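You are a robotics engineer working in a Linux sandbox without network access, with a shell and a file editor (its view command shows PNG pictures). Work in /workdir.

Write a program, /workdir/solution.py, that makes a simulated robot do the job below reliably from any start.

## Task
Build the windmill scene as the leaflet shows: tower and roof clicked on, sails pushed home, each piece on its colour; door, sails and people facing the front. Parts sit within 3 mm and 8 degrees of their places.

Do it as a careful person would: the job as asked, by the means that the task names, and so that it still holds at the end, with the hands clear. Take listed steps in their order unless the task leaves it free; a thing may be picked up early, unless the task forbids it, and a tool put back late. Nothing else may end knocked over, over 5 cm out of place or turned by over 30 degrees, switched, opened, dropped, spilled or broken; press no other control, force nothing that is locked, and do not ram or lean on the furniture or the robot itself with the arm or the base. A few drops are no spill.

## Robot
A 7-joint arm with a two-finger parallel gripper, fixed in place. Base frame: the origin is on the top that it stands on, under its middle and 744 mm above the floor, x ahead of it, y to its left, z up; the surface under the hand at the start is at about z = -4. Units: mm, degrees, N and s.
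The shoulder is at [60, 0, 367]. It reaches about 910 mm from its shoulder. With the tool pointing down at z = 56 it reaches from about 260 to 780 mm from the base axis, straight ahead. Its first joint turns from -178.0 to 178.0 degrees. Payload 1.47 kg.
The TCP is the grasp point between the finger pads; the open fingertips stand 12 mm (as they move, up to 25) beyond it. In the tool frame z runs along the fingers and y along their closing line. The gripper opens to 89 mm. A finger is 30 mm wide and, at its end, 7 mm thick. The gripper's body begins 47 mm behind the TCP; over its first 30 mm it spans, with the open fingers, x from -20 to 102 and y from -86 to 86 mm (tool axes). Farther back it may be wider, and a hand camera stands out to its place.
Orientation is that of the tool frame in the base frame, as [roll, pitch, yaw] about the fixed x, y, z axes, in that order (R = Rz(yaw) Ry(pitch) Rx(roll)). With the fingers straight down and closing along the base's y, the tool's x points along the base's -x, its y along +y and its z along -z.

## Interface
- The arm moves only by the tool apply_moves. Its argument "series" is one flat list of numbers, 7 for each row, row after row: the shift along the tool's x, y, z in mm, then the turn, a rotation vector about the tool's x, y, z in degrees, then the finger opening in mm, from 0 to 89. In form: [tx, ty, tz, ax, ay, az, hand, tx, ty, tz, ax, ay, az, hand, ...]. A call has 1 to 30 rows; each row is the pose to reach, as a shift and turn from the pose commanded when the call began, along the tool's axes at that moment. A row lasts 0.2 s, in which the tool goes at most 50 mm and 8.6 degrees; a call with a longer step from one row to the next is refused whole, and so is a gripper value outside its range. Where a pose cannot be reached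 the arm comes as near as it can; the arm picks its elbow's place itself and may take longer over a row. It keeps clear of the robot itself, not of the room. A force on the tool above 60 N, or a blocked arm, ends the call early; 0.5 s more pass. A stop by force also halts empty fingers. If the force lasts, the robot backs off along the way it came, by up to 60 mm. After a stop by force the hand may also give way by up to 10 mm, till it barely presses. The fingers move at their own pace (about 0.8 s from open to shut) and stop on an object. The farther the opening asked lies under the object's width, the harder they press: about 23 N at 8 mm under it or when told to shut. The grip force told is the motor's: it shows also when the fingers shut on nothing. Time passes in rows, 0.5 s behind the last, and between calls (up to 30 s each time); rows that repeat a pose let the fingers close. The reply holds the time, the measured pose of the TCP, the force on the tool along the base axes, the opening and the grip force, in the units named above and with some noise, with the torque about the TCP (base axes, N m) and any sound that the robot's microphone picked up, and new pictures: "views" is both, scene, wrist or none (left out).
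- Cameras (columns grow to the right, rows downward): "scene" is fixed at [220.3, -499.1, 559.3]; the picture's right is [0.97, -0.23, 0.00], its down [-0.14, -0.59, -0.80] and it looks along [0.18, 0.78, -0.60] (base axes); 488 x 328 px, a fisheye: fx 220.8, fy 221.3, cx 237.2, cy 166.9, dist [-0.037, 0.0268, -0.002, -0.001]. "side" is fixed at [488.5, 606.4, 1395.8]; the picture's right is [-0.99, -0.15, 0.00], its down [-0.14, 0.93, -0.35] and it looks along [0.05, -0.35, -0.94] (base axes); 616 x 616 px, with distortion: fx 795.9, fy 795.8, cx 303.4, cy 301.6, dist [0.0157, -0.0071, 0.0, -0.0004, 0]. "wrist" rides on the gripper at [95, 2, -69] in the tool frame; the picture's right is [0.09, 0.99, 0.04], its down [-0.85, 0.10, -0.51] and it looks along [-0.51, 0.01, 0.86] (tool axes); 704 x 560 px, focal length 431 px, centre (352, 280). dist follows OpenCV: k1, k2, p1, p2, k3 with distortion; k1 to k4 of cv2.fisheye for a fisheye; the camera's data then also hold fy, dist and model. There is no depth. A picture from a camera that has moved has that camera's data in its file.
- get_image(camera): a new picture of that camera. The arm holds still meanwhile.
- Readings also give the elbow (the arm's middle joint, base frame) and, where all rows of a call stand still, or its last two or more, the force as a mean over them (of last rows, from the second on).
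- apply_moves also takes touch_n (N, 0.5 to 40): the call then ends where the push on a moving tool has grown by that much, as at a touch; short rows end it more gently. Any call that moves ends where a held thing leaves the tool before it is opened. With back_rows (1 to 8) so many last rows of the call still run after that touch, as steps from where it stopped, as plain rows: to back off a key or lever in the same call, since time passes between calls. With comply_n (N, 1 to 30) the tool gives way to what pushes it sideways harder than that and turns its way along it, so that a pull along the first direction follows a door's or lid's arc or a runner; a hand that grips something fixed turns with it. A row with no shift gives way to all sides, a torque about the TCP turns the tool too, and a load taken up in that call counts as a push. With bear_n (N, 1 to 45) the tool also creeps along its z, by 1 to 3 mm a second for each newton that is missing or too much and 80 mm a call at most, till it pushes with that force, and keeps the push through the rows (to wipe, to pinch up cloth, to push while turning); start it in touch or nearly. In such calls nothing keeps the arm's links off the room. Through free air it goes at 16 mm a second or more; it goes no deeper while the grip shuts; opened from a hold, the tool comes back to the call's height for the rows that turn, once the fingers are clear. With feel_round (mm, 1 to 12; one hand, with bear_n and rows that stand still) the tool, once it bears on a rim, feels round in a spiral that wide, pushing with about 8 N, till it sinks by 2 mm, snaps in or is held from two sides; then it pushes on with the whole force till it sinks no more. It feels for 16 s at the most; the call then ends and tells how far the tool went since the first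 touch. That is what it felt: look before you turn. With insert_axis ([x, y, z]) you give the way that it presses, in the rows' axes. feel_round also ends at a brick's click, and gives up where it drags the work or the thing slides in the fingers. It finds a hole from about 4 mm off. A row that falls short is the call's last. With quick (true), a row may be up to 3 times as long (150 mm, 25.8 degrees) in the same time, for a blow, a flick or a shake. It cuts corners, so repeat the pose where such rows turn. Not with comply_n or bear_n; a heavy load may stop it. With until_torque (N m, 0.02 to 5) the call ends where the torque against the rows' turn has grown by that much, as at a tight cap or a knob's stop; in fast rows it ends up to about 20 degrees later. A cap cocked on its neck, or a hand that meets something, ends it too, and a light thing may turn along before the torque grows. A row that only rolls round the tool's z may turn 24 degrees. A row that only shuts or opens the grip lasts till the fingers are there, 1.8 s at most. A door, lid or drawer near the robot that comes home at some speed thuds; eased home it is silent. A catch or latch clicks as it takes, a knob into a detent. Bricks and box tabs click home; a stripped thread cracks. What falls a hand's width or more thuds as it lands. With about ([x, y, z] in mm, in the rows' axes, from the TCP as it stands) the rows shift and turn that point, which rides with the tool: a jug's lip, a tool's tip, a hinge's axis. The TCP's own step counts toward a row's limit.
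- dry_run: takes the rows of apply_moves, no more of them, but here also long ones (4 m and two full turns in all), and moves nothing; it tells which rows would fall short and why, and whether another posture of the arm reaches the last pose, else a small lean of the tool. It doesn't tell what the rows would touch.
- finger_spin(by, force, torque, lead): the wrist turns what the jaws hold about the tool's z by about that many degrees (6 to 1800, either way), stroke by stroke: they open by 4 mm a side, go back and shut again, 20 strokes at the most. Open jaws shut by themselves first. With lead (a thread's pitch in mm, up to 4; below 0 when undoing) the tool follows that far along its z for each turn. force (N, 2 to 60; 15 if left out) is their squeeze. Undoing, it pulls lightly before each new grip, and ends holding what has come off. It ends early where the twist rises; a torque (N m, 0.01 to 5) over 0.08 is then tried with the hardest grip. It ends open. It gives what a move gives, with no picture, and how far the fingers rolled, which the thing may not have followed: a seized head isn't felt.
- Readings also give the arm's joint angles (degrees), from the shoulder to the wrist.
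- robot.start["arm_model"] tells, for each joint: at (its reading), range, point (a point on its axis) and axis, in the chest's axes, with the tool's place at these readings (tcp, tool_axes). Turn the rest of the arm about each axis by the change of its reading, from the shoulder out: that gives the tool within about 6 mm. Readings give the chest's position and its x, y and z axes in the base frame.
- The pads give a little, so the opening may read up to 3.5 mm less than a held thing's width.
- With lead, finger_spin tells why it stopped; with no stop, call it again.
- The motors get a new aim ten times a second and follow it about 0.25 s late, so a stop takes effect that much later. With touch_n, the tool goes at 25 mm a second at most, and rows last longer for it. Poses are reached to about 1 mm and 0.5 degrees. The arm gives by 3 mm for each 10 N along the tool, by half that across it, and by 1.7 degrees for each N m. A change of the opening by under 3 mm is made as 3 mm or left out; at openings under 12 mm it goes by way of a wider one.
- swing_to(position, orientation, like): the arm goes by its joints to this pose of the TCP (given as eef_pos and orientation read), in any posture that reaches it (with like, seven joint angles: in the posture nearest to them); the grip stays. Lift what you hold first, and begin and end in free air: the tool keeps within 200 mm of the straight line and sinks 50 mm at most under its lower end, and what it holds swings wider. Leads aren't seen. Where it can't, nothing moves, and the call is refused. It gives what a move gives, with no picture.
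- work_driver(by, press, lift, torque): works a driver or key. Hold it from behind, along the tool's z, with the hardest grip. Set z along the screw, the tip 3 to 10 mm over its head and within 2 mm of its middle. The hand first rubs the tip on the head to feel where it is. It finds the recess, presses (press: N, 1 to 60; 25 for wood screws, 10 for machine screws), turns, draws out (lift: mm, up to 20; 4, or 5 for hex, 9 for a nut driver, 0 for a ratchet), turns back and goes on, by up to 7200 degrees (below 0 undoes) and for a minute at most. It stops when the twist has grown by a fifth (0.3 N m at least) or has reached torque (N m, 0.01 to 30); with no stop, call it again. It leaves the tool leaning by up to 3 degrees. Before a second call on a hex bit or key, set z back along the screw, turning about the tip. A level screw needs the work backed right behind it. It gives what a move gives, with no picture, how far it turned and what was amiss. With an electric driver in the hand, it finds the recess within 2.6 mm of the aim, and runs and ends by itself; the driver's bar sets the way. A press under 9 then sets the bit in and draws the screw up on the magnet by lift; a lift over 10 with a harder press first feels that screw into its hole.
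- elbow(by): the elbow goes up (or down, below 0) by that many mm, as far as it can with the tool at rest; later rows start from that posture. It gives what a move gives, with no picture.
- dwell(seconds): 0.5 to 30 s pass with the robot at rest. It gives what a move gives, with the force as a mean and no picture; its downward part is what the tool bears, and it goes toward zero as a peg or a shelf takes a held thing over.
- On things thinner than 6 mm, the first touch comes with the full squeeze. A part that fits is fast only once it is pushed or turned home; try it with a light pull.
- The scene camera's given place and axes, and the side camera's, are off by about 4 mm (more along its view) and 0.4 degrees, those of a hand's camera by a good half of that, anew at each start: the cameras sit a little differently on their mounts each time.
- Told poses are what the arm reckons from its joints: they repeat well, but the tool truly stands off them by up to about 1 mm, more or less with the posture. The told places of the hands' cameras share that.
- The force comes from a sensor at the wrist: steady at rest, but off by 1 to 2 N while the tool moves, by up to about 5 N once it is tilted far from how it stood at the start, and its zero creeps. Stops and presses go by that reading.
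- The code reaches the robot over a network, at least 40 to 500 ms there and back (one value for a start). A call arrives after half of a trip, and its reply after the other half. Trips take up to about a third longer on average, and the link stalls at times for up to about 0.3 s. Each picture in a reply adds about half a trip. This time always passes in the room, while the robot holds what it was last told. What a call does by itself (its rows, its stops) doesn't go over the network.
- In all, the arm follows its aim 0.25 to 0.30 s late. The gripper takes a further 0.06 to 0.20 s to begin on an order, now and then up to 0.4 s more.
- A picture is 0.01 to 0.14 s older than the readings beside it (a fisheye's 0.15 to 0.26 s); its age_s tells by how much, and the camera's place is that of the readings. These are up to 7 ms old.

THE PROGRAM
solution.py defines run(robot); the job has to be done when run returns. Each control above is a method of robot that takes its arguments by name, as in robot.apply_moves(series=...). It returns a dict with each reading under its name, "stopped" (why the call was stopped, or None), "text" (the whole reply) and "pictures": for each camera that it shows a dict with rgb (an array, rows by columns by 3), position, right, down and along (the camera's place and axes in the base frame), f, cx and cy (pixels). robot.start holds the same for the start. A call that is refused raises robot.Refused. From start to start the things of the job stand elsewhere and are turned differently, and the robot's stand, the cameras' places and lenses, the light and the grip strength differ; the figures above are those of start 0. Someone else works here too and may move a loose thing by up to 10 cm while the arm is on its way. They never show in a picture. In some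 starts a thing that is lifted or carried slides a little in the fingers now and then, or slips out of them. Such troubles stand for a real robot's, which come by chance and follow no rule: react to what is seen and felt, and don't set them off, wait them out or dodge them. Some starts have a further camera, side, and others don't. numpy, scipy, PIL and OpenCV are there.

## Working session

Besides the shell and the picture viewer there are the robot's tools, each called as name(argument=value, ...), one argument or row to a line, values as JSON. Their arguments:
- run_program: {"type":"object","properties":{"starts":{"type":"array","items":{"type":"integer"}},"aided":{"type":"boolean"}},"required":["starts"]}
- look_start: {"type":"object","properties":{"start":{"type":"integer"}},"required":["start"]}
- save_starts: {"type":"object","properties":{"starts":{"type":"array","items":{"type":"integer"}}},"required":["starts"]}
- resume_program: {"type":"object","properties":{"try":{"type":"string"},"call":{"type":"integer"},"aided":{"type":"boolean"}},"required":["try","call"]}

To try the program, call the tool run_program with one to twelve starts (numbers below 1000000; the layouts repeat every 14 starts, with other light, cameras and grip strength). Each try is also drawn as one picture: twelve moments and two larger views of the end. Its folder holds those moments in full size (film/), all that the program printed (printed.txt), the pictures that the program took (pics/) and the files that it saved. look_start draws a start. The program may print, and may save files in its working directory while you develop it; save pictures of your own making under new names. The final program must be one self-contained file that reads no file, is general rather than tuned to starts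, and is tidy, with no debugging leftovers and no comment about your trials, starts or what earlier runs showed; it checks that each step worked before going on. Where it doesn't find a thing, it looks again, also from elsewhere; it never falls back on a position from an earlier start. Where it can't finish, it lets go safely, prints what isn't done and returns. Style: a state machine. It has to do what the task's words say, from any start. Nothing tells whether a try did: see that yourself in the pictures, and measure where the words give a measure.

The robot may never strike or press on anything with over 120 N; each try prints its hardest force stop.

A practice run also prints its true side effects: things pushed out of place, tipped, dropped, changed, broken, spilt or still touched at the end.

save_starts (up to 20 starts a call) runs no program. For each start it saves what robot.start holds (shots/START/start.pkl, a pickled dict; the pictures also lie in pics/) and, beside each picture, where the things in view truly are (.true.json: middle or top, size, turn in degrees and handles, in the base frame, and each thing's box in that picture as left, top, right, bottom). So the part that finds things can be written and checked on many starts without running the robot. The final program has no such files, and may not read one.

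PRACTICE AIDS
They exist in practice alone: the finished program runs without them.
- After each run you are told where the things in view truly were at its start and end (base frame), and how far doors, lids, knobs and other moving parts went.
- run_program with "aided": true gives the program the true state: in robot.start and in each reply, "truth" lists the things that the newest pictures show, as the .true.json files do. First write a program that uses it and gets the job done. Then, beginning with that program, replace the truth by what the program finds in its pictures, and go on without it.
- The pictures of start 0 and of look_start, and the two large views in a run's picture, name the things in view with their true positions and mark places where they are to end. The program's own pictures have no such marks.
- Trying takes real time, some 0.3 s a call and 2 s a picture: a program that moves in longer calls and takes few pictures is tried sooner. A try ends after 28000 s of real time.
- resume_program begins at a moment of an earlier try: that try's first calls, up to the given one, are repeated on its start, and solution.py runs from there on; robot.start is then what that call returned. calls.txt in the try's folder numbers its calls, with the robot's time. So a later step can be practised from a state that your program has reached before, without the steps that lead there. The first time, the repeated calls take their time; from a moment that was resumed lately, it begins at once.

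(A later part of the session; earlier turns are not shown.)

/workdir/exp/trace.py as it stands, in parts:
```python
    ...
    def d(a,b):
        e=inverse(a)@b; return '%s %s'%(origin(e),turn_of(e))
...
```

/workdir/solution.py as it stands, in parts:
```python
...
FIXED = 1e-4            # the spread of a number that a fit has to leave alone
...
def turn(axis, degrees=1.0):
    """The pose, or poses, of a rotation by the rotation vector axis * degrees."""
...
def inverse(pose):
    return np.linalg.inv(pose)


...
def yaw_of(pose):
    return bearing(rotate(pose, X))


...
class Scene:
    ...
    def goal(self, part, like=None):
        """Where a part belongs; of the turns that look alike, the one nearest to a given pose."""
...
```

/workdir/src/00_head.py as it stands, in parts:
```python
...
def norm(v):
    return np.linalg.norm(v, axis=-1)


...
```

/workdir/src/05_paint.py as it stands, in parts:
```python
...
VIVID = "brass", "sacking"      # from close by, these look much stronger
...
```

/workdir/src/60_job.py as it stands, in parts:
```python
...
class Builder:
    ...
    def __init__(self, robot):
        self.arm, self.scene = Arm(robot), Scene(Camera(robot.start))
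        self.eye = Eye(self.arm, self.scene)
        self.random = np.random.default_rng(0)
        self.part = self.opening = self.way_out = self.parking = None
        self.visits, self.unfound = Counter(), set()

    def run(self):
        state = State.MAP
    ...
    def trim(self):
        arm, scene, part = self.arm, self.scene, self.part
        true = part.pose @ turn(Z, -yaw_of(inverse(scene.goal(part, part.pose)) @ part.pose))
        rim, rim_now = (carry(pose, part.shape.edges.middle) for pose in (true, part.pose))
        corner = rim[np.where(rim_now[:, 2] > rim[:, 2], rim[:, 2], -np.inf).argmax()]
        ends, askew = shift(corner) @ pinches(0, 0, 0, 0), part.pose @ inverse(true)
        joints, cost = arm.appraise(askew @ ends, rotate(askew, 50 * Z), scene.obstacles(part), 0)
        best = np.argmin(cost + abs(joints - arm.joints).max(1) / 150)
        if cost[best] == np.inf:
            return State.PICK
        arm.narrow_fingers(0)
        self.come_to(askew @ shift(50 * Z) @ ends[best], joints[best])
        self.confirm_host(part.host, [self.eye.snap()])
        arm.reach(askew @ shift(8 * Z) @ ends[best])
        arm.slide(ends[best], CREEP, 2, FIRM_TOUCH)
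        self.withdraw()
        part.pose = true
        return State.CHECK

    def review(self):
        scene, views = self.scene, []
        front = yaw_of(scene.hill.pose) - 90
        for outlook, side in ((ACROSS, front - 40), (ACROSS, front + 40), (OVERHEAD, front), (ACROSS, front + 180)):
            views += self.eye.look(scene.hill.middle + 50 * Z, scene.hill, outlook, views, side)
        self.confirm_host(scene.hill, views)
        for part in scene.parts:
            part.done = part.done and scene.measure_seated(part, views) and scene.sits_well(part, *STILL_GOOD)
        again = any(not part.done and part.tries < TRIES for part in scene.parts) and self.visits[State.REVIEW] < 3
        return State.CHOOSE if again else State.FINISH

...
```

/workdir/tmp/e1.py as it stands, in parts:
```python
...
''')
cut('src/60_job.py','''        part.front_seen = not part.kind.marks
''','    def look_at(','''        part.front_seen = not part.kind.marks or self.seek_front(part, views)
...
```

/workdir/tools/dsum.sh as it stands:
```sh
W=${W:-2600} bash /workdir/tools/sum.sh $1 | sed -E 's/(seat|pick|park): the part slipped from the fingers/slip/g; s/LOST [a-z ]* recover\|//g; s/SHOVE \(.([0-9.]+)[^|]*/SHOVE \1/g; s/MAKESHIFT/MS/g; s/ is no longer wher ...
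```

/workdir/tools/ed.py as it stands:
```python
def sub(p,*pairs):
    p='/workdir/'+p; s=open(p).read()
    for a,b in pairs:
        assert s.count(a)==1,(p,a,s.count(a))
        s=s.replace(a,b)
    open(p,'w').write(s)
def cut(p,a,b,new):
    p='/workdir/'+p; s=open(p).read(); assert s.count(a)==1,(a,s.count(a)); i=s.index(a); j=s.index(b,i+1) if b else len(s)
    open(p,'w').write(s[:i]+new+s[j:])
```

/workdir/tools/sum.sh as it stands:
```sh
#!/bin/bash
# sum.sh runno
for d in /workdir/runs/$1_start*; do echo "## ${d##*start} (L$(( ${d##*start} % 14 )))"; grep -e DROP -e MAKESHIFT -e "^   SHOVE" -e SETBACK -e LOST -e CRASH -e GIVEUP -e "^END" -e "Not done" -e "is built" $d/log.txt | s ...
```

View /workdir/tmp/a.png

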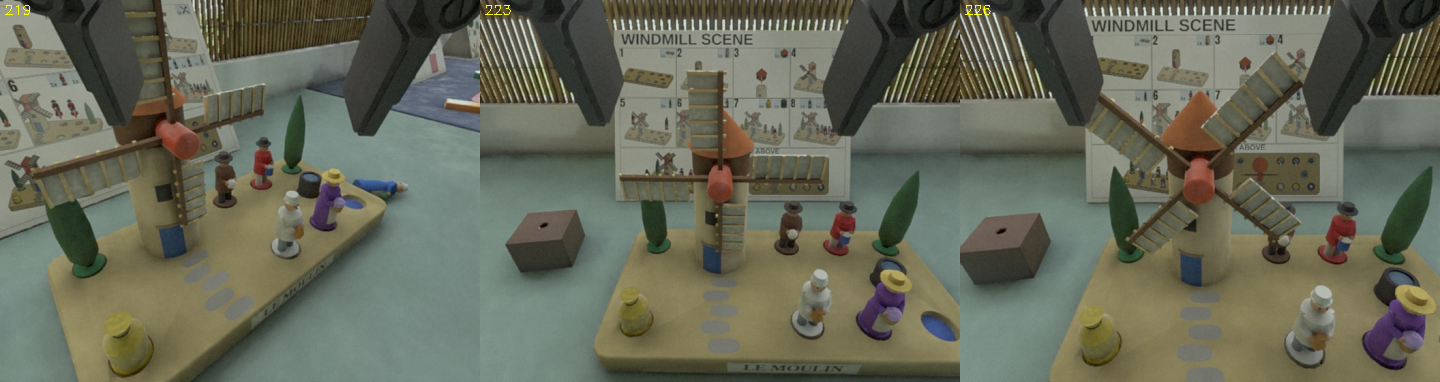

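```bash
cd /workdir; python - <<'E'
import sys; sys.path.insert(0,'tools')
from ed import *
sub('src/60_job.py',("""        arm, scene, part = self.arm, self.scene, self.part
        true = part.pose @ turn(Z, -yaw_of(inverse(scene.goal(part, part.pose)) @ part.pose))
""","""        \"\"\"Pushes a sail down with the fingertips; farther or less far, as the last stroke that way turned out.\"\"\"
        arm, scene, part = self.arm, self.scene, self.part
        error = yaw_of(inverse(scene.goal(part, part.pose)) @ part.pose)
        self.overshoot[self.last_stroke] += 0.4 * np.clip(error, -5, 10 * np.sign(self.last_stroke or 1))
        self.last_stroke = np.sign(error)
        true = part.pose @ turn(Z, -error - self.overshoot[self.last_stroke])
"""))
sub('src/60_job.py',("""        self.overshoot[self.last_stroke] += 0.4 * np.clip(error, -5, 10 * np.sign(self.last_stroke or 1))
        self.last_stroke = np.sign(error)
        true = part.pose @ turn(Z, -error - self.overshoot[self.last_stroke])
""","""        self.excess[self.sense] += 0.4 * min(self.sense * error, 10)
        self.sense = np.sign(error)
        true = part.pose @ turn(Z, -error - self.sense * max(self.excess[self.sense], -2))
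"""),("""        self.visits, self.unfound = Counter(), set()
""","""        self.visits, self.unfound = Counter(), set()
        self.sense, self.excess = 0, Counter()      # the way of the last trim, and how far to overdo one each way
"""),("""        scene, views = self.scene, []
        front = yaw_of(scene.hill.pose) - 90
        for outlook""","""        scene, views, self.sense = self.scene, [], 0
        front = yaw_of(scene.hill.pose) - 90
        for outlook"""))
E
cat build.sh; ./build.sh; grep -n "^DROP" solution.py
cat src/45_arm.py
```

```text
#!/bin/bash
cd /workdir
if [ "$1" = final ]; then cat src/*.py > solution.py; else (cat src/*.py exp/trace.py; echo "DROP=${DROP:-0}") > solution.py; fi
python -m py_compile solution.py && wc -l solution.py
2297 solution.py
2297:DROP=0

# ---------------------------------------------------------------- moving

BRISK, CAREFUL, CREEP = 120, 25, 6      # speeds in mm a second
ROW_TIME = 0.2
SIDE_GIVE = 0.2                         # mm that the arm gives for each newton across the tool
ROUTE_GAP, LOWEST_CRUISE = 22, 125
CRUISE_HEIGHTS = np.array([145, 250, 350])
DRAWN_IN = [(-20, 132), (-3, 106), (2, 118)]     # second and fourth joint of postures with the hand high and near
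LEVERS = [14, 14, 9, 11, 5, 5, 2]       # mm that a degree of each joint can move the hand

Load = namedtuple("Load", "pose boxes width")       # a held part, in the tool's frame


class Setback(Exception):
    """A step did not work out; the robot has to look again."""


def crowding(gaps, least):
    """What it costs to come so near to things: nothing when far off, and no end under the least gap."""
    return np.where(gaps < least, np.inf, 2.5 * least ** 1.5 * (1 / np.maximum(gaps, least) - 1 / FAR))


def leaning(tools):
    """What it costs to hold the hand other than straight down."""
    return ((180 - tilt_of(tools)) / 40) ** 2


class Arm:
    """Moves the robot, and keeps its latest readings."""

    def __init__(self, robot):
        self.robot, self.chain = robot, Chain(robot.start)
        self.opening, self.load, self.clicks = WIDE_OPEN, None, 0
        self.read(robot.start)
        self.aim = self.pose

    def read(self, reading):
        self.pose, self.joints = pose_in(reading), np.array(reading["joint angles"], float)
        self.width, self.stopped = reading["grip_width"], reading["stopped"]
        self.force = np.array(reading.get("mean force", reading["contact_force"]), float)
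        self.clicks += "snap" in str(reading.get("heard"))
        if self.load and (self.width < max(self.load.width - 8, 2) or "left the tool" in str(self.stopped)):
            self.aim = self.pose
            raise Setback("the part slipped from the fingers")

    def holds(self):
        """Whether the load is still between the fingers after a moment's rest."""
        self.load = self.load._replace(width=self.robot.dwell(seconds=1)["grip_width"])
        return self.load.width > 4

    def slide(self, goal, speed=BRISK, rest=0, touch=None):
        """Moves the tool straight to a pose.  Tells whether it got there without being stopped."""
        start, way = self.aim, inverse(self.aim) @ goal
        whole = np.r_[origin(way), turn_of(way)]
        count = int(np.ceil(max(min(norm(whole[:3]) / speed / ROW_TIME, 30 - rest), norm(whole[3:]) / 8, 1)))
        rows = [np.r_[whole * min(row / count, 1), self.opening] for row in range(1, count + rest + 1)]
        guard = {"touch_n": touch} if touch else {}
        self.read(self.robot.apply_moves(series=np.ravel(rows).tolist(), **guard))
        if self.stopped and "row's line" in self.stopped:
            got = origin(inverse(start) @ self.pose) @ whole[:3] / max(whole[:3] @ whole[:3], 1e-9)
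            self.aim = start @ shift(got * whole[:3]) @ turn(whole[3:], np.clip(got, 0, 1))
        else:
            self.aim = self.pose if self.stopped else goal
        return not self.stopped

    def move_by(self, offset, speed=BRISK, rest=0, touch=None):
        return self.slide(shift(offset) @ self.aim, speed, rest, touch)

    def reach(self, goal, speed=BRISK, touch=None):
        """Moves the tool straight to a pose through what should be free air."""
        if not self.slide(goal, speed, 2, touch):
            raise Setback(f"the way was not free: {self.stopped}")

    def feel_round(self, direction, force):
        """Rubs what is held round on a rim.  Tells whether it was felt to sink in, or to be in already."""
        self.read(self.robot.apply_moves(series=[0, 0, 0, 0, 0, 0, self.opening] * 2, bear_n=force, feel_round=3,
                                         insert_axis=rotate(inverse(self.aim), direction).tolist()))
        self.aim = self.pose
        return "it sank" in str(self.stopped)

    def give_way(self, axis, force):
        """The shift that brings the force on the tool, across an axis, toward the given one."""
        push = self.force - force
        return SIDE_GIVE * (push - axis * (push @ axis))

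    def pause(self):
        """Holds still for a steady reading of the force."""
        self.slide(self.aim, rest=2)

    def relax(self, axis, force):
        """Gives way a little across an axis, till the force on the tool is about the given one."""
        start = origin(self.aim)
        self.pause()
        for _ in range(10):
            step = self.give_way(axis, force)
            if norm(step) < 0.1 or norm(origin(self.aim) - start) > 1.6:
                break
            self.move_by(step, rest=2)

    def set_fingers(self, opening):
        if opening != self.opening:
            self.opening = opening
            self.slide(self.aim, rest=1)

    def narrow_fingers(self, opening):
        """Brings empty fingers to this opening at the most."""
        before = self.opening
        self.set_fingers(min(before, opening))
        if self.width > opening + 3.5:
            self.set_fingers(before)
            raise Setback("something is between the fingers")

    def swing(self, joints, goal=None, splits=5):
        """Turns the joints straight to a posture.  A way that is too long to foresee, or is refused, is halved."""
        pose = self.chain.poses(joints[None])[0] if goal is None else goal
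        if abs(joints - self.joints)[:6].max() < 60 and self.swing_to(pose, joints):
            return
        if splits:
            self.swing((self.joints + joints) / 2, None, splits - 1)
            self.swing(joints, goal, splits - 1)
        elif norm(origin(pose) - origin(self.aim)) < 60 and norm(turn_of(inverse(self.aim) @ pose)) < 30:
            self.reach(pose)
        else:
            raise Setback("the arm finds no way")

    def swing_to(self, pose, joints):
        """Tells whether the robot took the order."""
        angles = Rotation.from_matrix(pose[:3, :3]).as_euler("xyz", degrees=True)
        try:
            self.read(self.robot.swing_to(position=origin(pose).tolist(), orientation=angles.tolist(),
                                          like=joints.tolist()))
        except self.robot.Refused:
            return False
        self.aim = self.pose if self.stopped else pose
        if self.stopped:
            raise Setback(self.stopped)
        return True

    def appraise(self, poses, lift, obstacles, opening, spare=0):
        """The postures from which to come straight to some poses from a lift away, and what each would cost.

        Where room to spare is asked for, nothing may stand between the fingers either.
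        """
        way = shift(np.multiply.outer([0, 0.2, 0.5, 1] if lift.any() else [0], np.atleast_2d(lift))) @ poses
        joints, cost = np.zeros((len(poses), 7)), np.zeros(len(poses))
        for boxes, least in ((finger_boxes(opening) + finger_boxes(0) * (spare > 0), 2), (HAND, 4)):
            gaps = obstacles.gaps(way.reshape(-1, 4, 4), boxes).reshape(len(way), -1)
            cost += crowding(gaps.min(0), max(least, spare))
        free = np.isfinite(cost)
        if free.any():
            low, low_strain = self.chain.solve(poses[free])
            joints[free], high_strain = self.chain.solve(way[-1, free], low, 6)
            gaps = np.minimum(self.chain.gaps(low, obstacles), self.chain.gaps(joints[free], obstacles))
            cost[free] += np.maximum(low_strain, high_strain) + crowding(gaps, max(8, spare))
        return joints, cost

    def gaps(self, joints, obstacles):
        """How near the arm, the hand or its load come to anything in each posture."""
        poses = self.chain.poses(joints)
        return np.min([self.chain.gaps(joints, obstacles),
                       *(obstacles.gaps(poses @ frame, boxes) for frame, boxes in self.solids())], 0)

    def solids(self):
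        return [(np.eye(4), HAND + finger_boxes(self.width))] + ([self.load[:2]] if self.load else [])

    def heights(self, poses):
        """How low the hand or its load reach in each pose."""
        return np.min([lowest(poses @ frame, boxes) for frame, boxes in self.solids()], 0)

    def waypoints(self, ends, table):
        """Postures that a route may pass: above each of its ends, and with the arm drawn in."""
        postures = []
        for end, pose in zip(ends, self.chain.poses(ends)):
            rises = table + CRUISE_HEIGHTS - self.heights(pose[None])
            inward = -unit((origin(pose) - self.chain.shoulder) * [1, 1, 0])
            goals = shift([max(rise, 10) * (Z + share * inward) for rise in rises for share in (0, 0.7, -0.5)]) @ pose
            above, strain = self.chain.solve(goals, np.tile(end, (len(goals), 1)))
            postures += list(above[strain < 15])
        for (first, *_, last), (second, fourth) in product(np.linspace(*ends, 3), DRAWN_IN):
            postures.append([np.clip(first, -100, 75), second, 0, fourth, 0, 180 - fourth - second, last])
        return postures

    def route_to(self, joints, obstacles, cruise):
        """The postures on the shortest clear way to a posture, or None.  It passes low or close only at its ends."""
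        ends = np.array([self.joints, joints])
        end_poses, end_gaps = self.chain.poses(ends), self.gaps(ends, obstacles)

        def clear(postures):
            poses = self.chain.poses(postures)
            away = origin(poses)[:, None] - origin(end_poses)
            floor = np.min(self.heights(end_poses) - 25 + norm(away[..., :2]), 1)
            least = np.min(np.minimum(0.6 * end_gaps, end_gaps - 1) + 0.08 * norm(away), 1)
            fine = self.heights(poses) > np.minimum(floor, cruise)
            if fine.any():
                fine[fine] = self.gaps(postures[fine], obstacles) > np.minimum(least[fine], ROUTE_GAP)
            return fine

        nodes = np.array(self.waypoints(ends, obstacles.table))
        nodes = np.vstack([ends, nodes[clear(nodes)]])
        lengths = norm((nodes[:, None] - nodes) * LEVERS)
        costs, tested = lengths + 100, set()
        while True:
            onward, legs = dijkstra(costs, indices=1, return_predecessors=True)[1], []
            if onward[0] < 0:
                return None
            while not legs or legs[-1][1] != 1:
                start = legs[-1][1] if legs else 0
                legs.append((start, onward[start]))
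            for a, b in sorted(set(legs) - tested, key=lambda leg: -lengths[leg]):
                way = np.linspace(nodes[a], nodes[b], 3 + int(lengths[a, b] / 14))
                if not (clear(way[1::6]).all() and clear(way).all()):
                    costs[a, b] = costs[b, a] = np.inf
                    break
                tested.add((a, b))
            else:
                return [nodes[b] for _, b in legs]

    def travel(self, goal, joints, obstacles):
        """Takes the tool to a pose in the given posture.  Tells whether there was a clear way."""
        cruise, level = obstacles.table + LOWEST_CRUISE, self.heights(self.pose[None])[0] - 25
        route = self.route_to(joints, obstacles, cruise)
        if route is None and level < cruise:
            route = self.route_to(joints, obstacles, level)
        if route is None:
            return False
        for posture in route[:-1]:
            self.swing(posture)
        self.swing(joints, goal)
        return True
```

run_program(
  starts=[45,48,51,111,112,113,114,115,116,117],
  aided=true,
)

```text
start 45: the program ran to its end; ended at 863 s after 536 calls; force stops 0; side effects: none; picture: runs/030_start45/film.png
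truly, at the start (base frame, mm): plaster hill middle [564.0, 73.0, 4.0], turned -143.0 degrees; sail cross middle [795.0, 279.0, 24.0], turned 104.0 degrees; clay cypress middle [377.0, -133.0, 51.0], turned -142.0 degrees; clay cypress middle [510.0, -290.0, 51.0], turned -100.0 degrees; brown shepherd figure middle [299.0, -256.0, 29.0], turned 165.0 degrees; red drummer figure middle [362.0, -259.0, 29.0], turned -161.0 degrees; clay well middle [425.0, -123.0, 7.0], turned -56.0 degrees; clay sack middle [509.0, -133.0, 16.0], turned -34.0 degrees; white miller figure middle [312.0, 46.0, 29.0], turned -95.0 degrees; purple lavender seller figure middle [258.0, -168.0, 29.0], turned -92.0 degrees; blue water carrier figure middle [212.0, -6.0, 29.0], turned 57.0 degrees; mill tower middle [500.0, 270.0, 21.0], turned 16.0 degrees; mill roof middle [677.0, 380.0, 28.0], turned 82.0 degrees; leaflet middle [724.0, -136.0, 129.0], turned -139.0 degrees
truly, at the end (base frame, mm): plaster hill middle [564.0, 73.0, 4.0], turned -143.0 degrees; sail cross middle [624.0, 105.0, 150.0], turned -41.0 degrees; clay cypress middle [712.0, 118.0, 69.0], turned -152.0 degrees; clay cypress middle [479.0, -56.0, 69.0], turned 14.0 degrees; brown shepherd figure middle [579.0, 21.0, 47.0], turned -144.0 degrees; red drummer figure middle [528.0, -17.0, 47.0], turned -146.0 degrees; clay well middle [467.0, 4.0, 25.0], turned 137.0 degrees; clay sack middle [649.0, 201.0, 34.0], turned -133.0 degrees; white miller figure middle [516.0, 105.0, 47.0], turned -143.0 degrees; purple lavender seller figure middle [465.0, 67.0, 47.0], turned -143.0 degrees; blue water carrier figure middle [414.0, 29.0, 47.0], turned -144.0 degrees; mill tower middle [638.0, 82.0, 70.0], turned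 -143.0 degrees; mill roof middle [638.0, 82.0, 161.0], turned -147.0 degrees

start 48: the program ran to its end; ended at 895 s after 551 calls; force stops 0; side effects: none; picture: runs/030_start48/film.png
truly, at the start (base frame, mm): plaster hill middle [210.0, 363.0, 9.0], turned 173.0 degrees; sail cross middle [511.0, 649.0, 42.0], turned 157.0 degrees; clay cypress middle [444.0, -18.0, 54.0], turned -70.0 degrees; clay cypress middle [441.0, 77.0, 54.0], turned -100.0 degrees; brown shepherd figure middle [364.0, 46.0, 34.0], turned -21.0 degrees; red drummer figure middle [420.0, 135.0, 34.0], turned -164.0 degrees; clay well middle [468.0, 293.0, 12.0], turned 142.0 degrees; clay sack middle [190.0, 20.0, 20.0], turned 109.0 degrees; white miller figure middle [304.0, 170.0, 34.0], turned -107.0 degrees; purple lavender seller figure middle [267.0, -104.0, 34.0], turned 85.0 degrees; blue water carrier figure middle [441.0, 231.0, 34.0], turned 17.0 degrees; mill tower middle [150.0, 580.0, 25.0], turned 130.0 degrees; mill roof middle [350.0, 649.0, 32.0], turned -45.0 degrees; leaflet middle [613.0, 328.0, 127.0], turned -94.0 degrees
truly, at the end (base frame, mm): plaster hill middle [210.0, 363.0, 9.0], turned 173.0 degrees; sail cross middle [272.0, 345.0, 150.0], turned 172.0 degrees; clay cypress middle [344.0, 294.0, 72.0], turned -132.0 degrees; clay cypress middle [63.0, 329.0, 72.0], turned 35.0 degrees; brown shepherd figure middle [186.0, 316.0, 51.0], turned 173.0 degrees; red drummer figure middle [125.0, 324.0, 51.0], turned 173.0 degrees; clay well middle [96.0, 380.0, 30.0], turned 135.0 degrees; clay sack middle [357.0, 397.0, 38.0], turned -158.0 degrees; white miller figure middle [198.0, 418.0, 51.0], turned 172.0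 degrees; purple lavender seller figure middle [137.0, 425.0, 51.0], turned 172.0 degrees; blue water carrier figure middle [77.0, 434.0, 51.0], turned 172.0 degrees; mill tower middle [268.0, 319.0, 73.0], turned 173.0 degrees; mill roof middle [268.0, 319.0, 161.0], turned 172.0 degrees

start 51: the program ran to its end; ended at 884 s after 573 calls; force stops 0; side effects: none; picture: runs/030_start51/film.png
truly, at the start (base frame, mm): plaster hill middle [486.0, 142.0, 4.0], turned -129.0 degrees; sail cross middle [708.0, 319.0, 36.0], turned -131.0 degrees; clay cypress middle [364.0, -151.0, 48.0], turned -115.0 degrees; clay cypress middle [434.0, -291.0, 48.0], turned -123.0 degrees; brown shepherd figure middle [478.0, -103.0, 28.0], turned -54.0 degrees; red drummer figure middle [299.0, 276.0, 28.0], turned -119.0 degrees; clay well middle [210.0, 119.0, 7.0], turned 48.0 degrees; clay sack middle [336.0, 138.0, 15.0], turned 158.0 degrees; white miller figure middle [418.0, 329.0, 28.0], turned 94.0 degrees; purple lavender seller figure middle [293.0, -44.0, 28.0], turned -81.0 degrees; blue water carrier figure middle [320.0, 214.0, 28.0], turned 130.0 degrees; mill tower middle [452.0, 429.0, 20.0], turned 175.0 degrees; mill roof middle [589.0, 353.0, 27.0], turned -34.0 degrees
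truly, at the end (base frame, mm): plaster hill middle [487.0, 142.0, 4.0], turned -129.0 degrees; sail cross middle [533.0, 184.0, 144.0], turned 53.0 degrees; clay cypress middle [438.0, 1.0, 66.0], turned -91.0 degrees; clay cypress middle [613.0, 219.0, 66.0], turned -37.0 degrees; brown shepherd figure middle [513.0, 97.0, 45.0], turned -129.0 degrees; red drummer figure middle [475.0, 49.0, 45.0], turned -128.0 degrees; clay well middle [413.0, 55.0, 24.0], turned 154.0 degrees; clay sack middle [534.0, 283.0, 32.0], turned -46.0 degrees; white miller figure middle [434.0, 160.0, 45.0], turned -129.0 degrees; purple lavender seller figure middle [396.0, 113.0, 45.0], turned -128.0 degrees; blue water carrier figure middle [357.0, 66.0, 45.0], turned -128.0 degrees; mill tower middle [554.0, 169.0, 67.0], turned -129.0 degrees; mill roof middle [554.0, 169.0, 155.0], turned -128.0 degrees

start 111: the program ran to its end; ended at 986 s after 613 calls; force stops 0; side effects: none; picture: runs/030_start111/film.png
truly, at the start (base frame, mm): plaster hill middle [310.0, 337.0, 6.0], turned -91.0 degrees; sail cross middle [392.0, 656.0, 32.0], turned -179.0 degrees; clay cypress middle [338.0, 29.0, 53.0], turned -65.0 degrees; clay cypress middle [478.0, 54.0, 53.0], turned -54.0 degrees; brown shepherd figure middle [262.0, -82.0, 32.0], turned 27.0 degrees; red drummer figure middle [413.0, 98.0, 32.0], turned 15.0 degrees; clay well middle [441.0, 287.0, 9.0], turned -30.0 degrees; clay sack middle [309.0, -62.0, 18.0], turned -3.0 degrees; white miller figure middle [182.0, 40.0, 32.0], turned 138.0 degrees; purple lavender seller figure middle [464.0, -25.0, 32.0], turned -74.0 degrees; blue water carrier figure middle [395.0, -43.0, 32.0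], turned 121.0 degrees; mill tower middle [98.0, 421.0, 23.0], turned 113.0 degrees; mill roof middle [221.0, 576.0, 30.0], turned -6.0 degrees; leaflet middle [568.0, 336.0, 130.0], turned -88.0 degrees; sail holder middle [342.0, 586.0, 18.0], turned -76.0 degrees
truly, at the end (base frame, mm): plaster hill middle [311.0, 334.0, 6.0], turned -91.0 degrees; sail cross middle [321.0, 400.0, 153.0], turned 158.0 degrees; clay cypress middle [367.0, 481.0, 71.0], turned -78.0 degrees; clay cypress middle [363.0, 186.0, 71.0], turned 60.0 degrees; brown shepherd figure middle [363.0, 314.0, 50.0], turned -91.0 degrees; red drummer figure middle [363.0, 251.0, 50.0], turned -91.0 degrees; clay well middle [309.0, 215.0, 27.0], turned 160.0 degrees; clay sack middle [260.0, 482.0, 36.0], turned -180.0 degrees; white miller figure middle [256.0, 315.0, 50.0], turned -92.0 degrees; purple lavender seller figure middle [255.0, 251.0, 50.0], turned -91.0 degrees; blue water carrier figure middle [255.0, 187.0, 50.0], turned -90.0 degrees; mill tower middle [349.0, 400.0, 73.0], turned -90.0 degrees; mill roof middle [349.0, 400.0, 165.0], turned -90.0 degrees

start 112: the program ran to its end; ended at 1060 s after 651 calls; force stops 0; side effects: none; picture: runs/030_start112/film.png
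truly, at the start (base frame, mm): plaster hill middle [598.0, 98.0, 9.0], turned -137.0 degrees; sail cross middle [844.0, 283.0, 44.0], turned 41.0 degrees; clay cypress middle [428.0, -306.0, 57.0], turned -134.0 degrees; clay cypress middle [387.0, -175.0, 57.0], turned -144.0 degrees; brown shepherd figure middle [601.0, -93.0, 35.0], turned 136.0 degrees; red drummer figure middle [171.0, -75.0, 35.0], turned -166.0 degrees; clay well middle [402.0, 190.0, 13.0], turned 133.0 degrees; clay sack middle [432.0, -157.0, 21.0], turned 162.0 degrees; white miller figure middle [444.0, -77.0, 35.0], turned -90.0 degrees; purple lavender seller figure middle [504.0, 199.0, 35.0], turned 127.0 degrees; blue water carrier figure middle [450.0, 278.0, 35.0], turned 103.0 degrees; mill tower middle [572.0, 319.0, 27.0], turned -135.0 degrees; mill roof middle [507.0, 424.0, 34.0], turned 27.0 degrees
truly, at the end (base frame, mm): plaster hill middle [596.0, 94.0, 9.0], turned -136.0 degrees; sail cross middle [652.0, 133.0, 158.0], turned -136.0 degrees; clay cypress middle [742.0, 158.0, 75.0], turned -96.0 degrees; clay cypress middle [525.0, -49.0, 75.0], turned -150.0 degrees; brown shepherd figure middle [619.0, 42.0, 54.0], turned -136.0 degrees; red drummer figure middle [571.0, -3.0, 54.0], turned -136.0 degrees; clay well middle [507.0, 11.0, 31.0], turned -36.0 degrees; clay sack middle [667.0, 236.0, 40.0], turned 0.0 degrees; white miller figure middle [544.0, 121.0, 54.0], turned -136.0 degrees; purple lavender seller figure middle [497.0, 76.0, 54.0], turned -136.0 degrees; blue water carrier figure middle [450.0, 31.0, 54.0], turned -136.0 degrees; mill tower middle [671.0, 113.0, 77.0], turned -138.0 degrees; mill roof middle [671.0, 113.0, 170.0], turned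 -136.0 degrees

start 113: the program ran to its end; ended at 897 s after 562 calls; force stops 0; side effects: none; picture: runs/030_start113/film.png
truly, at the start (base frame, mm): plaster hill middle [381.0, 226.0, 6.0], turned -23.0 degrees; sail cross middle [855.0, 177.0, 28.0], turned -26.0 degrees; clay cypress middle [208.0, -233.0, 47.0], turned -119.0 degrees; clay cypress middle [219.0, 62.0, 47.0], turned -137.0 degrees; brown shepherd figure middle [524.0, 44.0, 28.0], turned -129.0 degrees; red drummer figure middle [243.0, -127.0, 28.0], turned -108.0 degrees; clay well middle [393.0, -145.0, 9.0], turned -161.0 degrees; clay sack middle [197.0, -74.0, 16.0], turned -126.0 degrees; white miller figure middle [483.0, -289.0, 28.0], turned 166.0 degrees; purple lavender seller figure middle [302.0, -137.0, 28.0], turned 111.0 degrees; blue water carrier figure middle [296.0, 53.0, 28.0], turned -48.0 degrees; mill tower middle [567.0, 352.0, 21.0], turned -171.0 degrees; mill roof middle [544.0, 502.0, 27.0], turned -94.0 degrees
truly, at the end (base frame, mm): plaster hill middle [381.0, 226.0, 6.0], turned -23.0 degrees; sail cross middle [332.0, 258.0, 134.0], turned 156.0 degrees; clay cypress middle [517.0, 218.0, 63.0], turned -91.0 degrees; clay cypress middle [282.0, 320.0, 63.0], turned -27.0 degrees; brown shepherd figure middle [415.0, 261.0, 44.0], turned -24.0 degrees; red drummer figure middle [466.0, 238.0, 44.0], turned -22.0 degrees; clay well middle [476.0, 183.0, 25.0], turned -31.0 degrees; clay sack middle [245.0, 235.0, 32.0], turned 128.0 degrees; white miller figure middle [377.0, 176.0, 44.0], turned -24.0 degrees; purple lavender seller figure middle [428.0, 154.0, 44.0], turned -24.0 degrees; blue water carrier figure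 middle [480.0, 131.0, 44.0], turned -23.0 degrees; mill tower middle [341.0, 279.0, 64.0], turned -23.0 degrees; mill roof middle [341.0, 279.0, 144.0], turned -23.0 degrees

start 114: the program ran to its end; ended at 798 s after 528 calls; force stops 0; side effects: none; picture: runs/030_start114/film.png
truly, at the start (base frame, mm): plaster hill middle [549.0, -267.0, 5.0], turned 93.0 degrees; sail cross middle [732.0, -418.0, 35.0], turned -107.0 degrees; clay cypress middle [180.0, -331.0, 46.0], turned 178.0 degrees; clay cypress middle [105.0, -252.0, 46.0], turned -139.0 degrees; brown shepherd figure middle [122.0, -336.0, 27.0], turned 43.0 degrees; red drummer figure middle [-11.0, -493.0, 27.0], turned 27.0 degrees; clay well middle [128.0, -407.0, 8.0], turned -1.0 degrees; clay sack middle [394.0, -107.0, 15.0], turned 28.0 degrees; white miller figure middle [-4.0, -348.0, 27.0], turned 78.0 degrees; purple lavender seller figure middle [358.0, -320.0, 27.0], turned 98.0 degrees; blue water carrier figure middle [48.0, -292.0, 27.0], turned 103.0 degrees; mill tower middle [733.0, -253.0, 20.0], turned 83.0 degrees; mill roof middle [724.0, -65.0, 26.0], turned -118.0 degrees; leaflet middle [328.0, -562.0, 132.0], turned -178.0 degrees
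truly, at the end (base frame, mm): plaster hill middle [549.0, -267.0, 5.0], turned 93.0 degrees; sail cross middle [542.0, -326.0, 134.0], turned -86.0 degrees; clay cypress middle [508.0, -399.0, 62.0], turned 40.0 degrees; clay cypress middle [496.0, -141.0, 62.0], turned -44.0 degrees; brown shepherd figure middle [502.0, -252.0, 43.0], turned 93.0 degrees; red drummer figure middle [499.0, -196.0, 43.0], turned 93.0 degrees; clay well middle [545.0, -162.0, 24.0], turned 137.0 degrees; clay sack middle [602.0, -395.0, 31.0], turned 35.0 degrees; white miller figure middle [596.0, -248.0, 43.0], turned 92.0 degrees; purple lavender seller figure middle [594.0, -192.0, 43.0], turned 94.0 degrees; blue water carrier figure middle [590.0, -136.0, 43.0], turned 94.0 degrees; mill tower middle [519.0, -327.0, 64.0], turned 93.0 degrees; mill roof middle [519.0, -327.0, 144.0], turned 93.0 degrees

start 115: the program ran to its end; ended at 1128 s after 672 calls; force stops 0; side effects: none; picture: runs/030_start115/film.png
truly, at the start (base frame, mm): plaster hill middle [564.0, 73.0, 4.0], turned -143.0 degrees; sail cross middle [796.0, 278.0, 24.0], turned 104.0 degrees; clay cypress middle [377.0, -133.0, 51.0], turned -142.0 degrees; clay cypress middle [510.0, -290.0, 51.0], turned -100.0 degrees; brown shepherd figure middle [300.0, -256.0, 29.0], turned 165.0 degrees; red drummer figure middle [363.0, -259.0, 29.0], turned -161.0 degrees; clay well middle [425.0, -123.0, 7.0], turned -56.0 degrees; clay sack middle [509.0, -133.0, 16.0], turned -34.0 degrees; white miller figure middle [312.0, 46.0, 29.0], turned -95.0 degrees; purple lavender seller figure middle [258.0, -168.0, 29.0], turned -92.0 degrees; blue water carrier figure middle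 [212.0, -5.0, 29.0], turned 57.0 degrees; mill tower middle [500.0, 270.0, 21.0], turned 16.0 degrees; mill roof middle [676.0, 380.0, 28.0], turned 82.0 degrees; leaflet middle [724.0, -136.0, 129.0], turned -139.0 degrees
truly, at the end (base frame, mm): plaster hill middle [564.0, 73.0, 4.0], turned -143.0 degrees; sail cross middle [621.0, 105.0, 149.0], turned 8.0 degrees; clay cypress middle [713.0, 118.0, 69.0], turned -155.0 degrees; clay cypress middle [478.0, -56.0, 69.0], turned 26.0 degrees; brown shepherd figure middle [579.0, 21.0, 47.0], turned -144.0 degrees; red drummer figure middle [529.0, -17.0, 47.0], turned -144.0 degrees; clay well middle [468.0, 4.0, 25.0], turned -114.0 degrees; clay sack middle [650.0, 203.0, 34.0], turned -126.0 degrees; white miller figure middle [516.0, 106.0, 47.0], turned -142.0 degrees; purple lavender seller figure middle [466.0, 68.0, 47.0], turned -145.0 degrees; blue water carrier figure middle [414.0, 30.0, 47.0], turned -144.0 degrees; mill tower middle [639.0, 83.0, 70.0], turned -143.0 degrees; mill roof middle [639.0, 83.0, 161.0], turned -143.0 degrees

start 116: the program ran to its end; ended at 886 s after 553 calls; force stops 0; side effects: none; picture: runs/030_start116/film.png
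truly, at the start (base frame, mm): plaster hill middle [454.0, 29.0, 3.0], turned -130.0 degrees; sail cross middle [694.0, 244.0, 38.0], turned -152.0 degrees; clay cypress middle [215.0, -56.0, 51.0], turned -169.0 degrees; clay cypress middle [330.0, -245.0, 51.0], turned -113.0 degrees; brown shepherd figure middle [323.0, -189.0, 29.0], turned 114.0 degrees; red drummer figure middle [213.0, -208.0, 29.0], turned 40.0 degrees; clay well middle [230.0, -253.0, 7.0], turned -91.0 degrees; clay sack middle [190.0, -351.0, 15.0], turned -109.0 degrees; white miller figure middle [407.0, -208.0, 29.0], turned -160.0 degrees; purple lavender seller figure middle [289.0, -273.0, 29.0], turned 145.0 degrees; blue water carrier figure middle [327.0, 149.0, 29.0], turned 67.0 degrees; mill tower middle [382.0, 242.0, 21.0], turned -71.0 degrees; mill roof middle [593.0, 456.0, 28.0], turned -139.0 degrees
truly, at the end (base frame, mm): plaster hill middle [454.0, 29.0, 3.0], turned -130.0 degrees; sail cross middle [505.0, 74.0, 152.0], turned 50.0 degrees; clay cypress middle [591.0, 109.0, 69.0], turned -123.0 degrees; clay cypress middle [401.0, -119.0, 69.0], turned -45.0 degrees; brown shepherd figure middle [481.0, -18.0, 48.0], turned -129.0 degrees; red drummer figure middle [441.0, -69.0, 48.0], turned -130.0 degrees; clay well middle [376.0, -63.0, 25.0], turned 94.0 degrees; clay sack middle [508.0, 177.0, 34.0], turned 33.0 degrees; white miller figure middle [399.0, 50.0, 48.0], turned -130.0 degrees; purple lavender seller figure middle [357.0, 0.0, 48.0], turned -129.0 degrees; blue water carrier figure middle [316.0, -50.0, 48.0], turned -129.0 degrees; mill tower middle [526.0, 56.0, 71.0], turned -129.0 degrees; mill roof middle [526.0, 56.0, 164.0],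 turned -130.0 degrees

start 117: the program ran to its end; ended at 1110 s after 698 calls; force stops 0; side effects: none; picture: runs/030_start117/film.png
truly, at the start (base frame, mm): plaster hill middle [502.0, 255.0, 6.0], turned 133.0 degrees; sail cross middle [805.0, 324.0, 36.0], turned -85.0 degrees; clay cypress middle [396.0, -95.0, 47.0], turned -152.0 degrees; clay cypress middle [271.0, 53.0, 47.0], turned -159.0 degrees; brown shepherd figure middle [460.0, 69.0, 29.0], turned 58.0 degrees; red drummer figure middle [227.0, -211.0, 29.0], turned -115.0 degrees; clay well middle [246.0, -28.0, 9.0], turned 166.0 degrees; clay sack middle [391.0, -160.0, 17.0], turned 1.0 degrees; white miller figure middle [331.0, -59.0, 29.0], turned -68.0 degrees; purple lavender seller figure middle [554.0, -1.0, 29.0], turned 130.0 degrees; blue water carrier figure middle [368.0, 133.0, 29.0], turned 175.0 degrees; mill tower middle [602.0, 403.0, 21.0], turned -162.0 degrees; mill roof middle [699.0, 536.0, 27.0], turned -90.0 degrees
truly, at the end (base frame, mm): plaster hill middle [502.0, 255.0, 6.0], turned 133.0 degrees; sail cross middle [535.0, 206.0, 134.0], turned 20.0 degrees; clay cypress middle [555.0, 130.0, 63.0], turned 135.0 degrees; clay cypress middle [381.0, 317.0, 63.0], turned -149.0 degrees; brown shepherd figure middle [458.0, 237.0, 45.0], turned 132.0 degrees; red drummer figure middle [419.0, 278.0, 45.0], turned 132.0 degrees; clay well middle [433.0, 333.0, 25.0], turned -163.0 degrees; clay sack middle [624.0, 193.0, 32.0], turned 49.0 degrees; white miller figure middle [525.0, 300.0, 45.0], turned 134.0 degrees; purple lavender seller figure middle [487.0, 341.0, 45.0], turned 132.0 degrees; blue water carrier figure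 middle [450.0, 381.0, 45.0], turned 132.0 degrees; mill tower middle [517.0, 191.0, 65.0], turned 133.0 degrees; mill roof middle [517.0, 191.0, 145.0], turned 133.0 degrees
```

```bash
cd /workdir; bash tools/dsum.sh 030 | grep -v '^$'; grep -E "^== .* roof|roof.*ERR|SITS roof|snap" runs/030_start45/log.txt | sed -n 2,22p | cut -c1-150; cat tools/stat.py | head -30
```

```text
## 111 (L13)
The scene is built.|END calls [613, 128] t 797 cpu 72|
## 112 (L0)
The scene is built.|END calls [651, 136] t 851 cpu 75|
## 113 (L1)
The scene is built.|END calls [550, 117] t 710 cpu 58|
## 114 (L2)
The scene is built.|END calls [528, 121] t 655 cpu 57|
## 115 (L3)
LOST well inspect|The scene is built.|END calls [672, 140] t 895 cpu 74|
## 116 (L4)
LOST roof watch|inspect: the roof gone|The scene is built.|END calls [553, 129] t 710 cpu 70|
## 117 (L5)
LOST hill confirm_host|seat: the hill gone|The scene is built.|END calls [698, 162] t 853 cpu 74|
## 45 (L3)
The scene is built.|END calls [536, 116] t 694 cpu 61|
## 48 (L6)
The scene is built.|END calls [551, 120] t 727 cpu 60|
## 51 (L9)
The scene is built.|END calls [573, 121] t 719 cpu 64|
    114 apply_moves [-0.3 -1.4  2.   0.  -0.   0.  39.8] at [636.4, 82.6, 161.3] F [-4.5, -0.2, 19.9] w 31.3  snap
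== INSPECT roof call 121 t 199 cpu 24
   search roof 2 True [0.68, 0.68, 0.65, 0.64] [676.5 380.2  36.9]  ERR [-0.5  0.2  0.6] yaw 58.9 tilt 0.0/0
   find_front roof 2 q 0.69 [0.  0.1 0. ] [-0.  -0.   2.1]  ERR [-0.6  0.3  0.6] yaw 1.1 tilt 0.0/0
== PICK roof call 131 t 208 cpu 25
   confirm_place roof 1 q 0.75 [ 0.1  0.  -0. ] [-0. -0. -0.]  ERR [-0.5  0.3  0.6] yaw 1.1 tilt 0.0/0
== SEAT roof call 140 t 220 cpu 26
   measure_load roof 1 q 0.39 [-0.  -1.2 -0.5] [-0.  -1.1 -0.1]  ERR [ 0.5 -1.2  1.3] yaw 2.5 tilt 1.0/4
   measure_load roof 1 q 0.58 [6.5 0.2 3.9] [-4.   6.9  1.3]  ERR [ 0.  -0.5  0.9] yaw 3.6 tilt 4.0/4
   measure_load roof 1 q 0.46 [-0.  0.  0.] [-0.  -0.3 -0.1]  ERR [-0.9 -0.3  0.9] yaw 3.6 tilt 0.2/1
== CHECK roof call 151 t 236 cpu 26
   measure_seated roof 2 True 0.6  ERR [ 0.4 -0.6  0.6] yaw 0.4 tilt 0.1/0
   SITS roof True [-0.5 -0.1  1.9] [ 0.1 -0.1 -3.2]
== PRESS roof call 156 t 241 cpu 27
   refit roof 1 q 0.57 [ 0.2  0.3 -0.3] [-0.  0.  0.]  ERR [ 0.  -0.1  1.3] yaw 0.9 tilt 0.0/0
    173 apply_moves [-0.1 -0.9  2.   0.   0.   0.   0. ] at [638.9, 81.9, 221.7] F [-1.1, 0.4, 25.9] w 0.0  snap
== CHECK roof call 174 t 260 cpu 27
   measure_seated roof 2 True 0.6  ERR [0.5 0.  0.8] yaw 0.7 tilt 0.1/0
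   SITS roof True [-0.3 -0.   1.1] [ 0.  -0.1 -2.8]
   refit roof 0 q 0.00 [-0.  0.  0.] [ 0.  0. -0.]  ERR [ 0.6 -0.2  1.6] yaw 0.4 tilt 0.0/0
   refit roof 0 q 0.00 [ 0. -0.  0.] [0. 0. 0.]  ERR [ 0.3 -0.2  1.8] yaw 0.1 tilt 0.0/0
import re,sys,glob,collections,numpy as np
np.set_printoptions(suppress=True,precision=2,linewidth=200)
D=collections.defaultdict(list)
for f in [f for a in sys.argv[1:] for f in sorted(glob.glob(f'/workdir/runs/{a}_*/log.txt'))]:
    s=f.split('start')[1].split('/')[0]
    for l in open(f):
        m=re.match(r'\s+search (\D+) (\d+) (\w+) \[([^\]]*)\]',l)
        if m and m[4]: D['search%s'%('S' if int(m[2])>6 else 'C'),m[1]].append((max(map(float,m[4].split(','))),s))
        m=re.match(r'\s+(confirm_place|measure_load|refit) (\D+) (\d+) q ([\d.]+)',l)
        if m: D[m[1],m[2]].append((float(m[4]),s))
        m=re.match(r'\s+measure_seated (\D+) (\d+) (\w+) ([\d.]+)',l)
        if m: D['seated'+m[2],m[1]].append((float(m[4]),s))
for w in sorted({k[0] for k in D}):
    print(w,' '.join('%s %s~%.2f|'%(k[1].replace('left ','l').replace('right ','r')[:4],'%.2f(%s)'%sorted(v)[0],np.median([a for a,_ in v])) for k,v in D.items() if k[0]==w))
```

```bash
cd /workdir; cat > tools/audit.py <<'E'
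import re,sys,glob,collections,numpy as np
D=collections.defaultdict(list)
for f in [f for a in sys.argv[1:] for f in sorted(glob.glob(f'/workdir/runs/{a}_*/log.txt'))]:
    s=f.split('/')[-2][1:].replace('_start','/'); prev=''; pic=0
    for l in open(f):
        if l.startswith('  pic'): pic=l.split()[1]
        m=re.match(r'\s+(\w+) (\D+) (\d+) (?:q ([\d.]+)|\w+ \[?([\d.]+)).*ERR \[(.*?)\] yaw ([-\d.]+) tilt ([\d.]+)/(\d+)',l)
        if m and not (m[1]=='measure_load' and 'measure_load' in prev) and int(m[3]):
            k=m[1]+('S' if int(m[3])>6 else '4' if m[3]=='4' and m[1]=='measure_seated' else ''); e=np.array(m[6].split(),float)
            yaw=abs(float(m[7])) if int(m[9])<15 and k not in('search','searchS') and (m[2]!='sails') else 0
            D[k].append((float(m[4] or m[5]),np.linalg.norm(e[:2]),yaw,abs(float(m[8])-int(m[9])),'%s:%s %s'%(s,pic,m[2].split()[-1][:5])))
        prev=l
for k,v in D.items():
    print('##',k,len(v))
    for i,n,sg in((0,'q',1),(1,'xy',-1),(2,'yaw',-1),(3,'tilt',-1)):
        w=sorted(v,key=lambda r:sg*r[i]); seen=set(); out=[]
        for r in w:
            key=r[4].split(':')[0]+r[4].split()[1]
            if key not in seen: seen.add(key); out.append(('%.2f %s' if i==0 else '%.1f %s')%(r[i],r[4]))
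        if w[0][i] or i==0: print('  ',n,' | '.join(out[:5]))
E
python tools/audit.py 022 023 030; grep -h snap runs/02[23]_*/log.txt runs/030*/log.txt | awk '{for(i=1;i<NF;i++) if($i=="at") o=$(i-1); sub("]","",o); if(o>5) printf "%.0f ", o-$(NF-1)}'
```

```text
## searchS 343
   q 0.48 23/92:11 well | 0.49 23/89:11 well | 0.50 22/80:11 well | 0.50 23/90:11 drumm | 0.52 22/98:11 drumm
   xy 6.1 22/81:11 sails | 5.0 22/82:11 sails | 4.1 23/92:11 sheph | 3.8 30/116:11 carri | 3.7 22/85:11 sails
   tilt 2.8 22/81:11 roof | 2.4 22/86:11 roof | 1.2 22/86:11 tower | 1.0 23/97:11 sails | 1.0 30/51:11 tower
## search 348
   q 0.37 23/90:18 tower | 0.49 30/111:88 well | 0.51 30/48:32 roof | 0.52 22/82:43 sails | 0.52 30/113:42 sails
   xy 61.4 23/90:18 tower | 2.3 23/93:44 sails | 2.1 23/92:44 sails | 1.9 30/113:42 sails | 1.9 30/48:22 tower
   tilt 1.5 23/90:18 tower | 0.8 30/117:62 sails | 0.6 23/91:44 sails | 0.5 30/48:18 tower | 0.5 30/51:43 sails
## confirm_place 352
   q 0.05 23/90:19 tower | 0.34 30/116:57 sails | 0.46 22/81:28 tower | 0.47 30/51:44 sails | 0.48 23/97:44 sails
   xy 61.5 23/90:19 tower | 3.1 30/48:48 sails | 2.8 30/117:63 sails | 2.5 23/97:44 sails | 2.2 30/111:19 tower
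   yaw 108.2 30/48:33 roof | 58.2 22/87:38 roof | 40.0 30/115:38 roof | 7.3 30/117:84 drumm | 3.3 22/81:114 mille
   tilt 1.5 23/90:19 tower | 0.8 30/117:63 sails | 0.7 30/51:77 sheph | 0.6 23/91:45 sails | 0.6 30/48:38 roof
## measure_load 698
   q 0.15 22/85:44 sails | 0.19 22/98:20 tower | 0.21 23/90:109 sack | 0.23 22/85:68 drumm | 0.26 30/111:46 sails
   xy 7.1 22/85:44 sails | 3.2 30/117:65 sails | 2.9 30/113:45 sails | 2.9 30/117:36 roof | 2.7 30/48:56 cypre
   yaw 107.9 30/48:35 roof | 58.1 22/87:39 roof | 40.0 30/115:39 roof | 6.5 22/81:24 tower | 4.2 30/51:99 carri
   tilt 20.7 22/98:20 tower | 4.8 30/51:73 sheph | 4.4 22/98:115 mille | 3.6 23/90:124 sack | 3.0 30/45:35 roof
## find_front 192
   q 0.50 30/48:32 roof | 0.52 30/117:83 drumm | 0.55 22/98:71 drumm | 0.55 23/90:80 drumm | 0.57 23/92:72 sheph
   xy 1.8 30/113:99 selle | 1.7 30/111:67 drumm | 1.7 30/48:22 tower | 1.7 30/48:96 carri | 1.7 23/93:34 roof
   yaw 108.2 30/48:32 roof | 7.3 30/117:83 drumm | 3.3 22/81:113 mille | 3.1 23/92:65 drumm | 2.8 23/92:94 carri
   tilt 0.6 30/48:37 roof | 0.0 22/80:23 tower | 0.0 22/80:33 roof | 0.0 22/80:64 drumm | 0.0 22/80:71 sheph
## refit 1555
   q 0.00 22/81:43 tower | 0.00 22/85:126 tower | 0.16 30/117:35 hill | 0.22 22/86:124 tower | 0.25 22/98:46 tower
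   xy 3.6 22/81:51 roof | 2.9 30/111:114 hill | 2.8 23/92:113 hill | 2.8 22/82:52 hill | 2.7 23/91:46 tower
   yaw 2.3 22/98:53 tower | 1.5 22/81:43 roof | 1.3 22/98:55 roof | 1.3 23/92:49 roof | 1.1 22/82:25 hill
## measure_seated 393
   q 0.37 22/82:48 sails | 0.38 23/92:85 sack | 0.40 22/80:83 sack | 0.40 23/66:82 sack | 0.40 30/51:88 sack
   xy 2.3 23/91:70 drumm | 2.2 23/93:56 cypre | 2.2 30/48:73 drumm | 2.1 23/93:84 sack | 1.9 23/93:49 sails
   yaw 107.9 30/48:37 roof | 1.6 23/66:68 drumm | 1.4 22/81:42 roof | 1.4 30/117:93 drumm | 1.3 22/98:76 drumm
   tilt 1.4 23/91:42 roof | 1.2 30/115:97 sack | 1.0 23/96:39 roof | 0.8 22/87:48 roof | 0.8 22/98:45 roof
## measure_seated4 396
   q 0.40 30/117:143 tower | 0.40 30/45:115 sails | 0.42 23/66:114 tower | 0.42 23/66:114 sack | 0.42 30/111:118 sails
   xy 3.3 30/48:119 cypre | 2.9 30/48:119 tower | 2.5 30/48:119 roof | 2.5 23/92:117 cypre | 2.5 22/82:115 sack
   yaw 3.1 30/111:118 carri | 2.5 23/66:114 drumm | 2.4 30/111:118 selle | 2.4 30/117:143 drumm | 2.2 30/48:119 drumm
   tilt 2.7 22/85:138 sack | 2.0 23/90:187 sack | 1.9 30/115:139 sack | 1.9 30/116:128 sack | 1.8 30/51:120 sack
```

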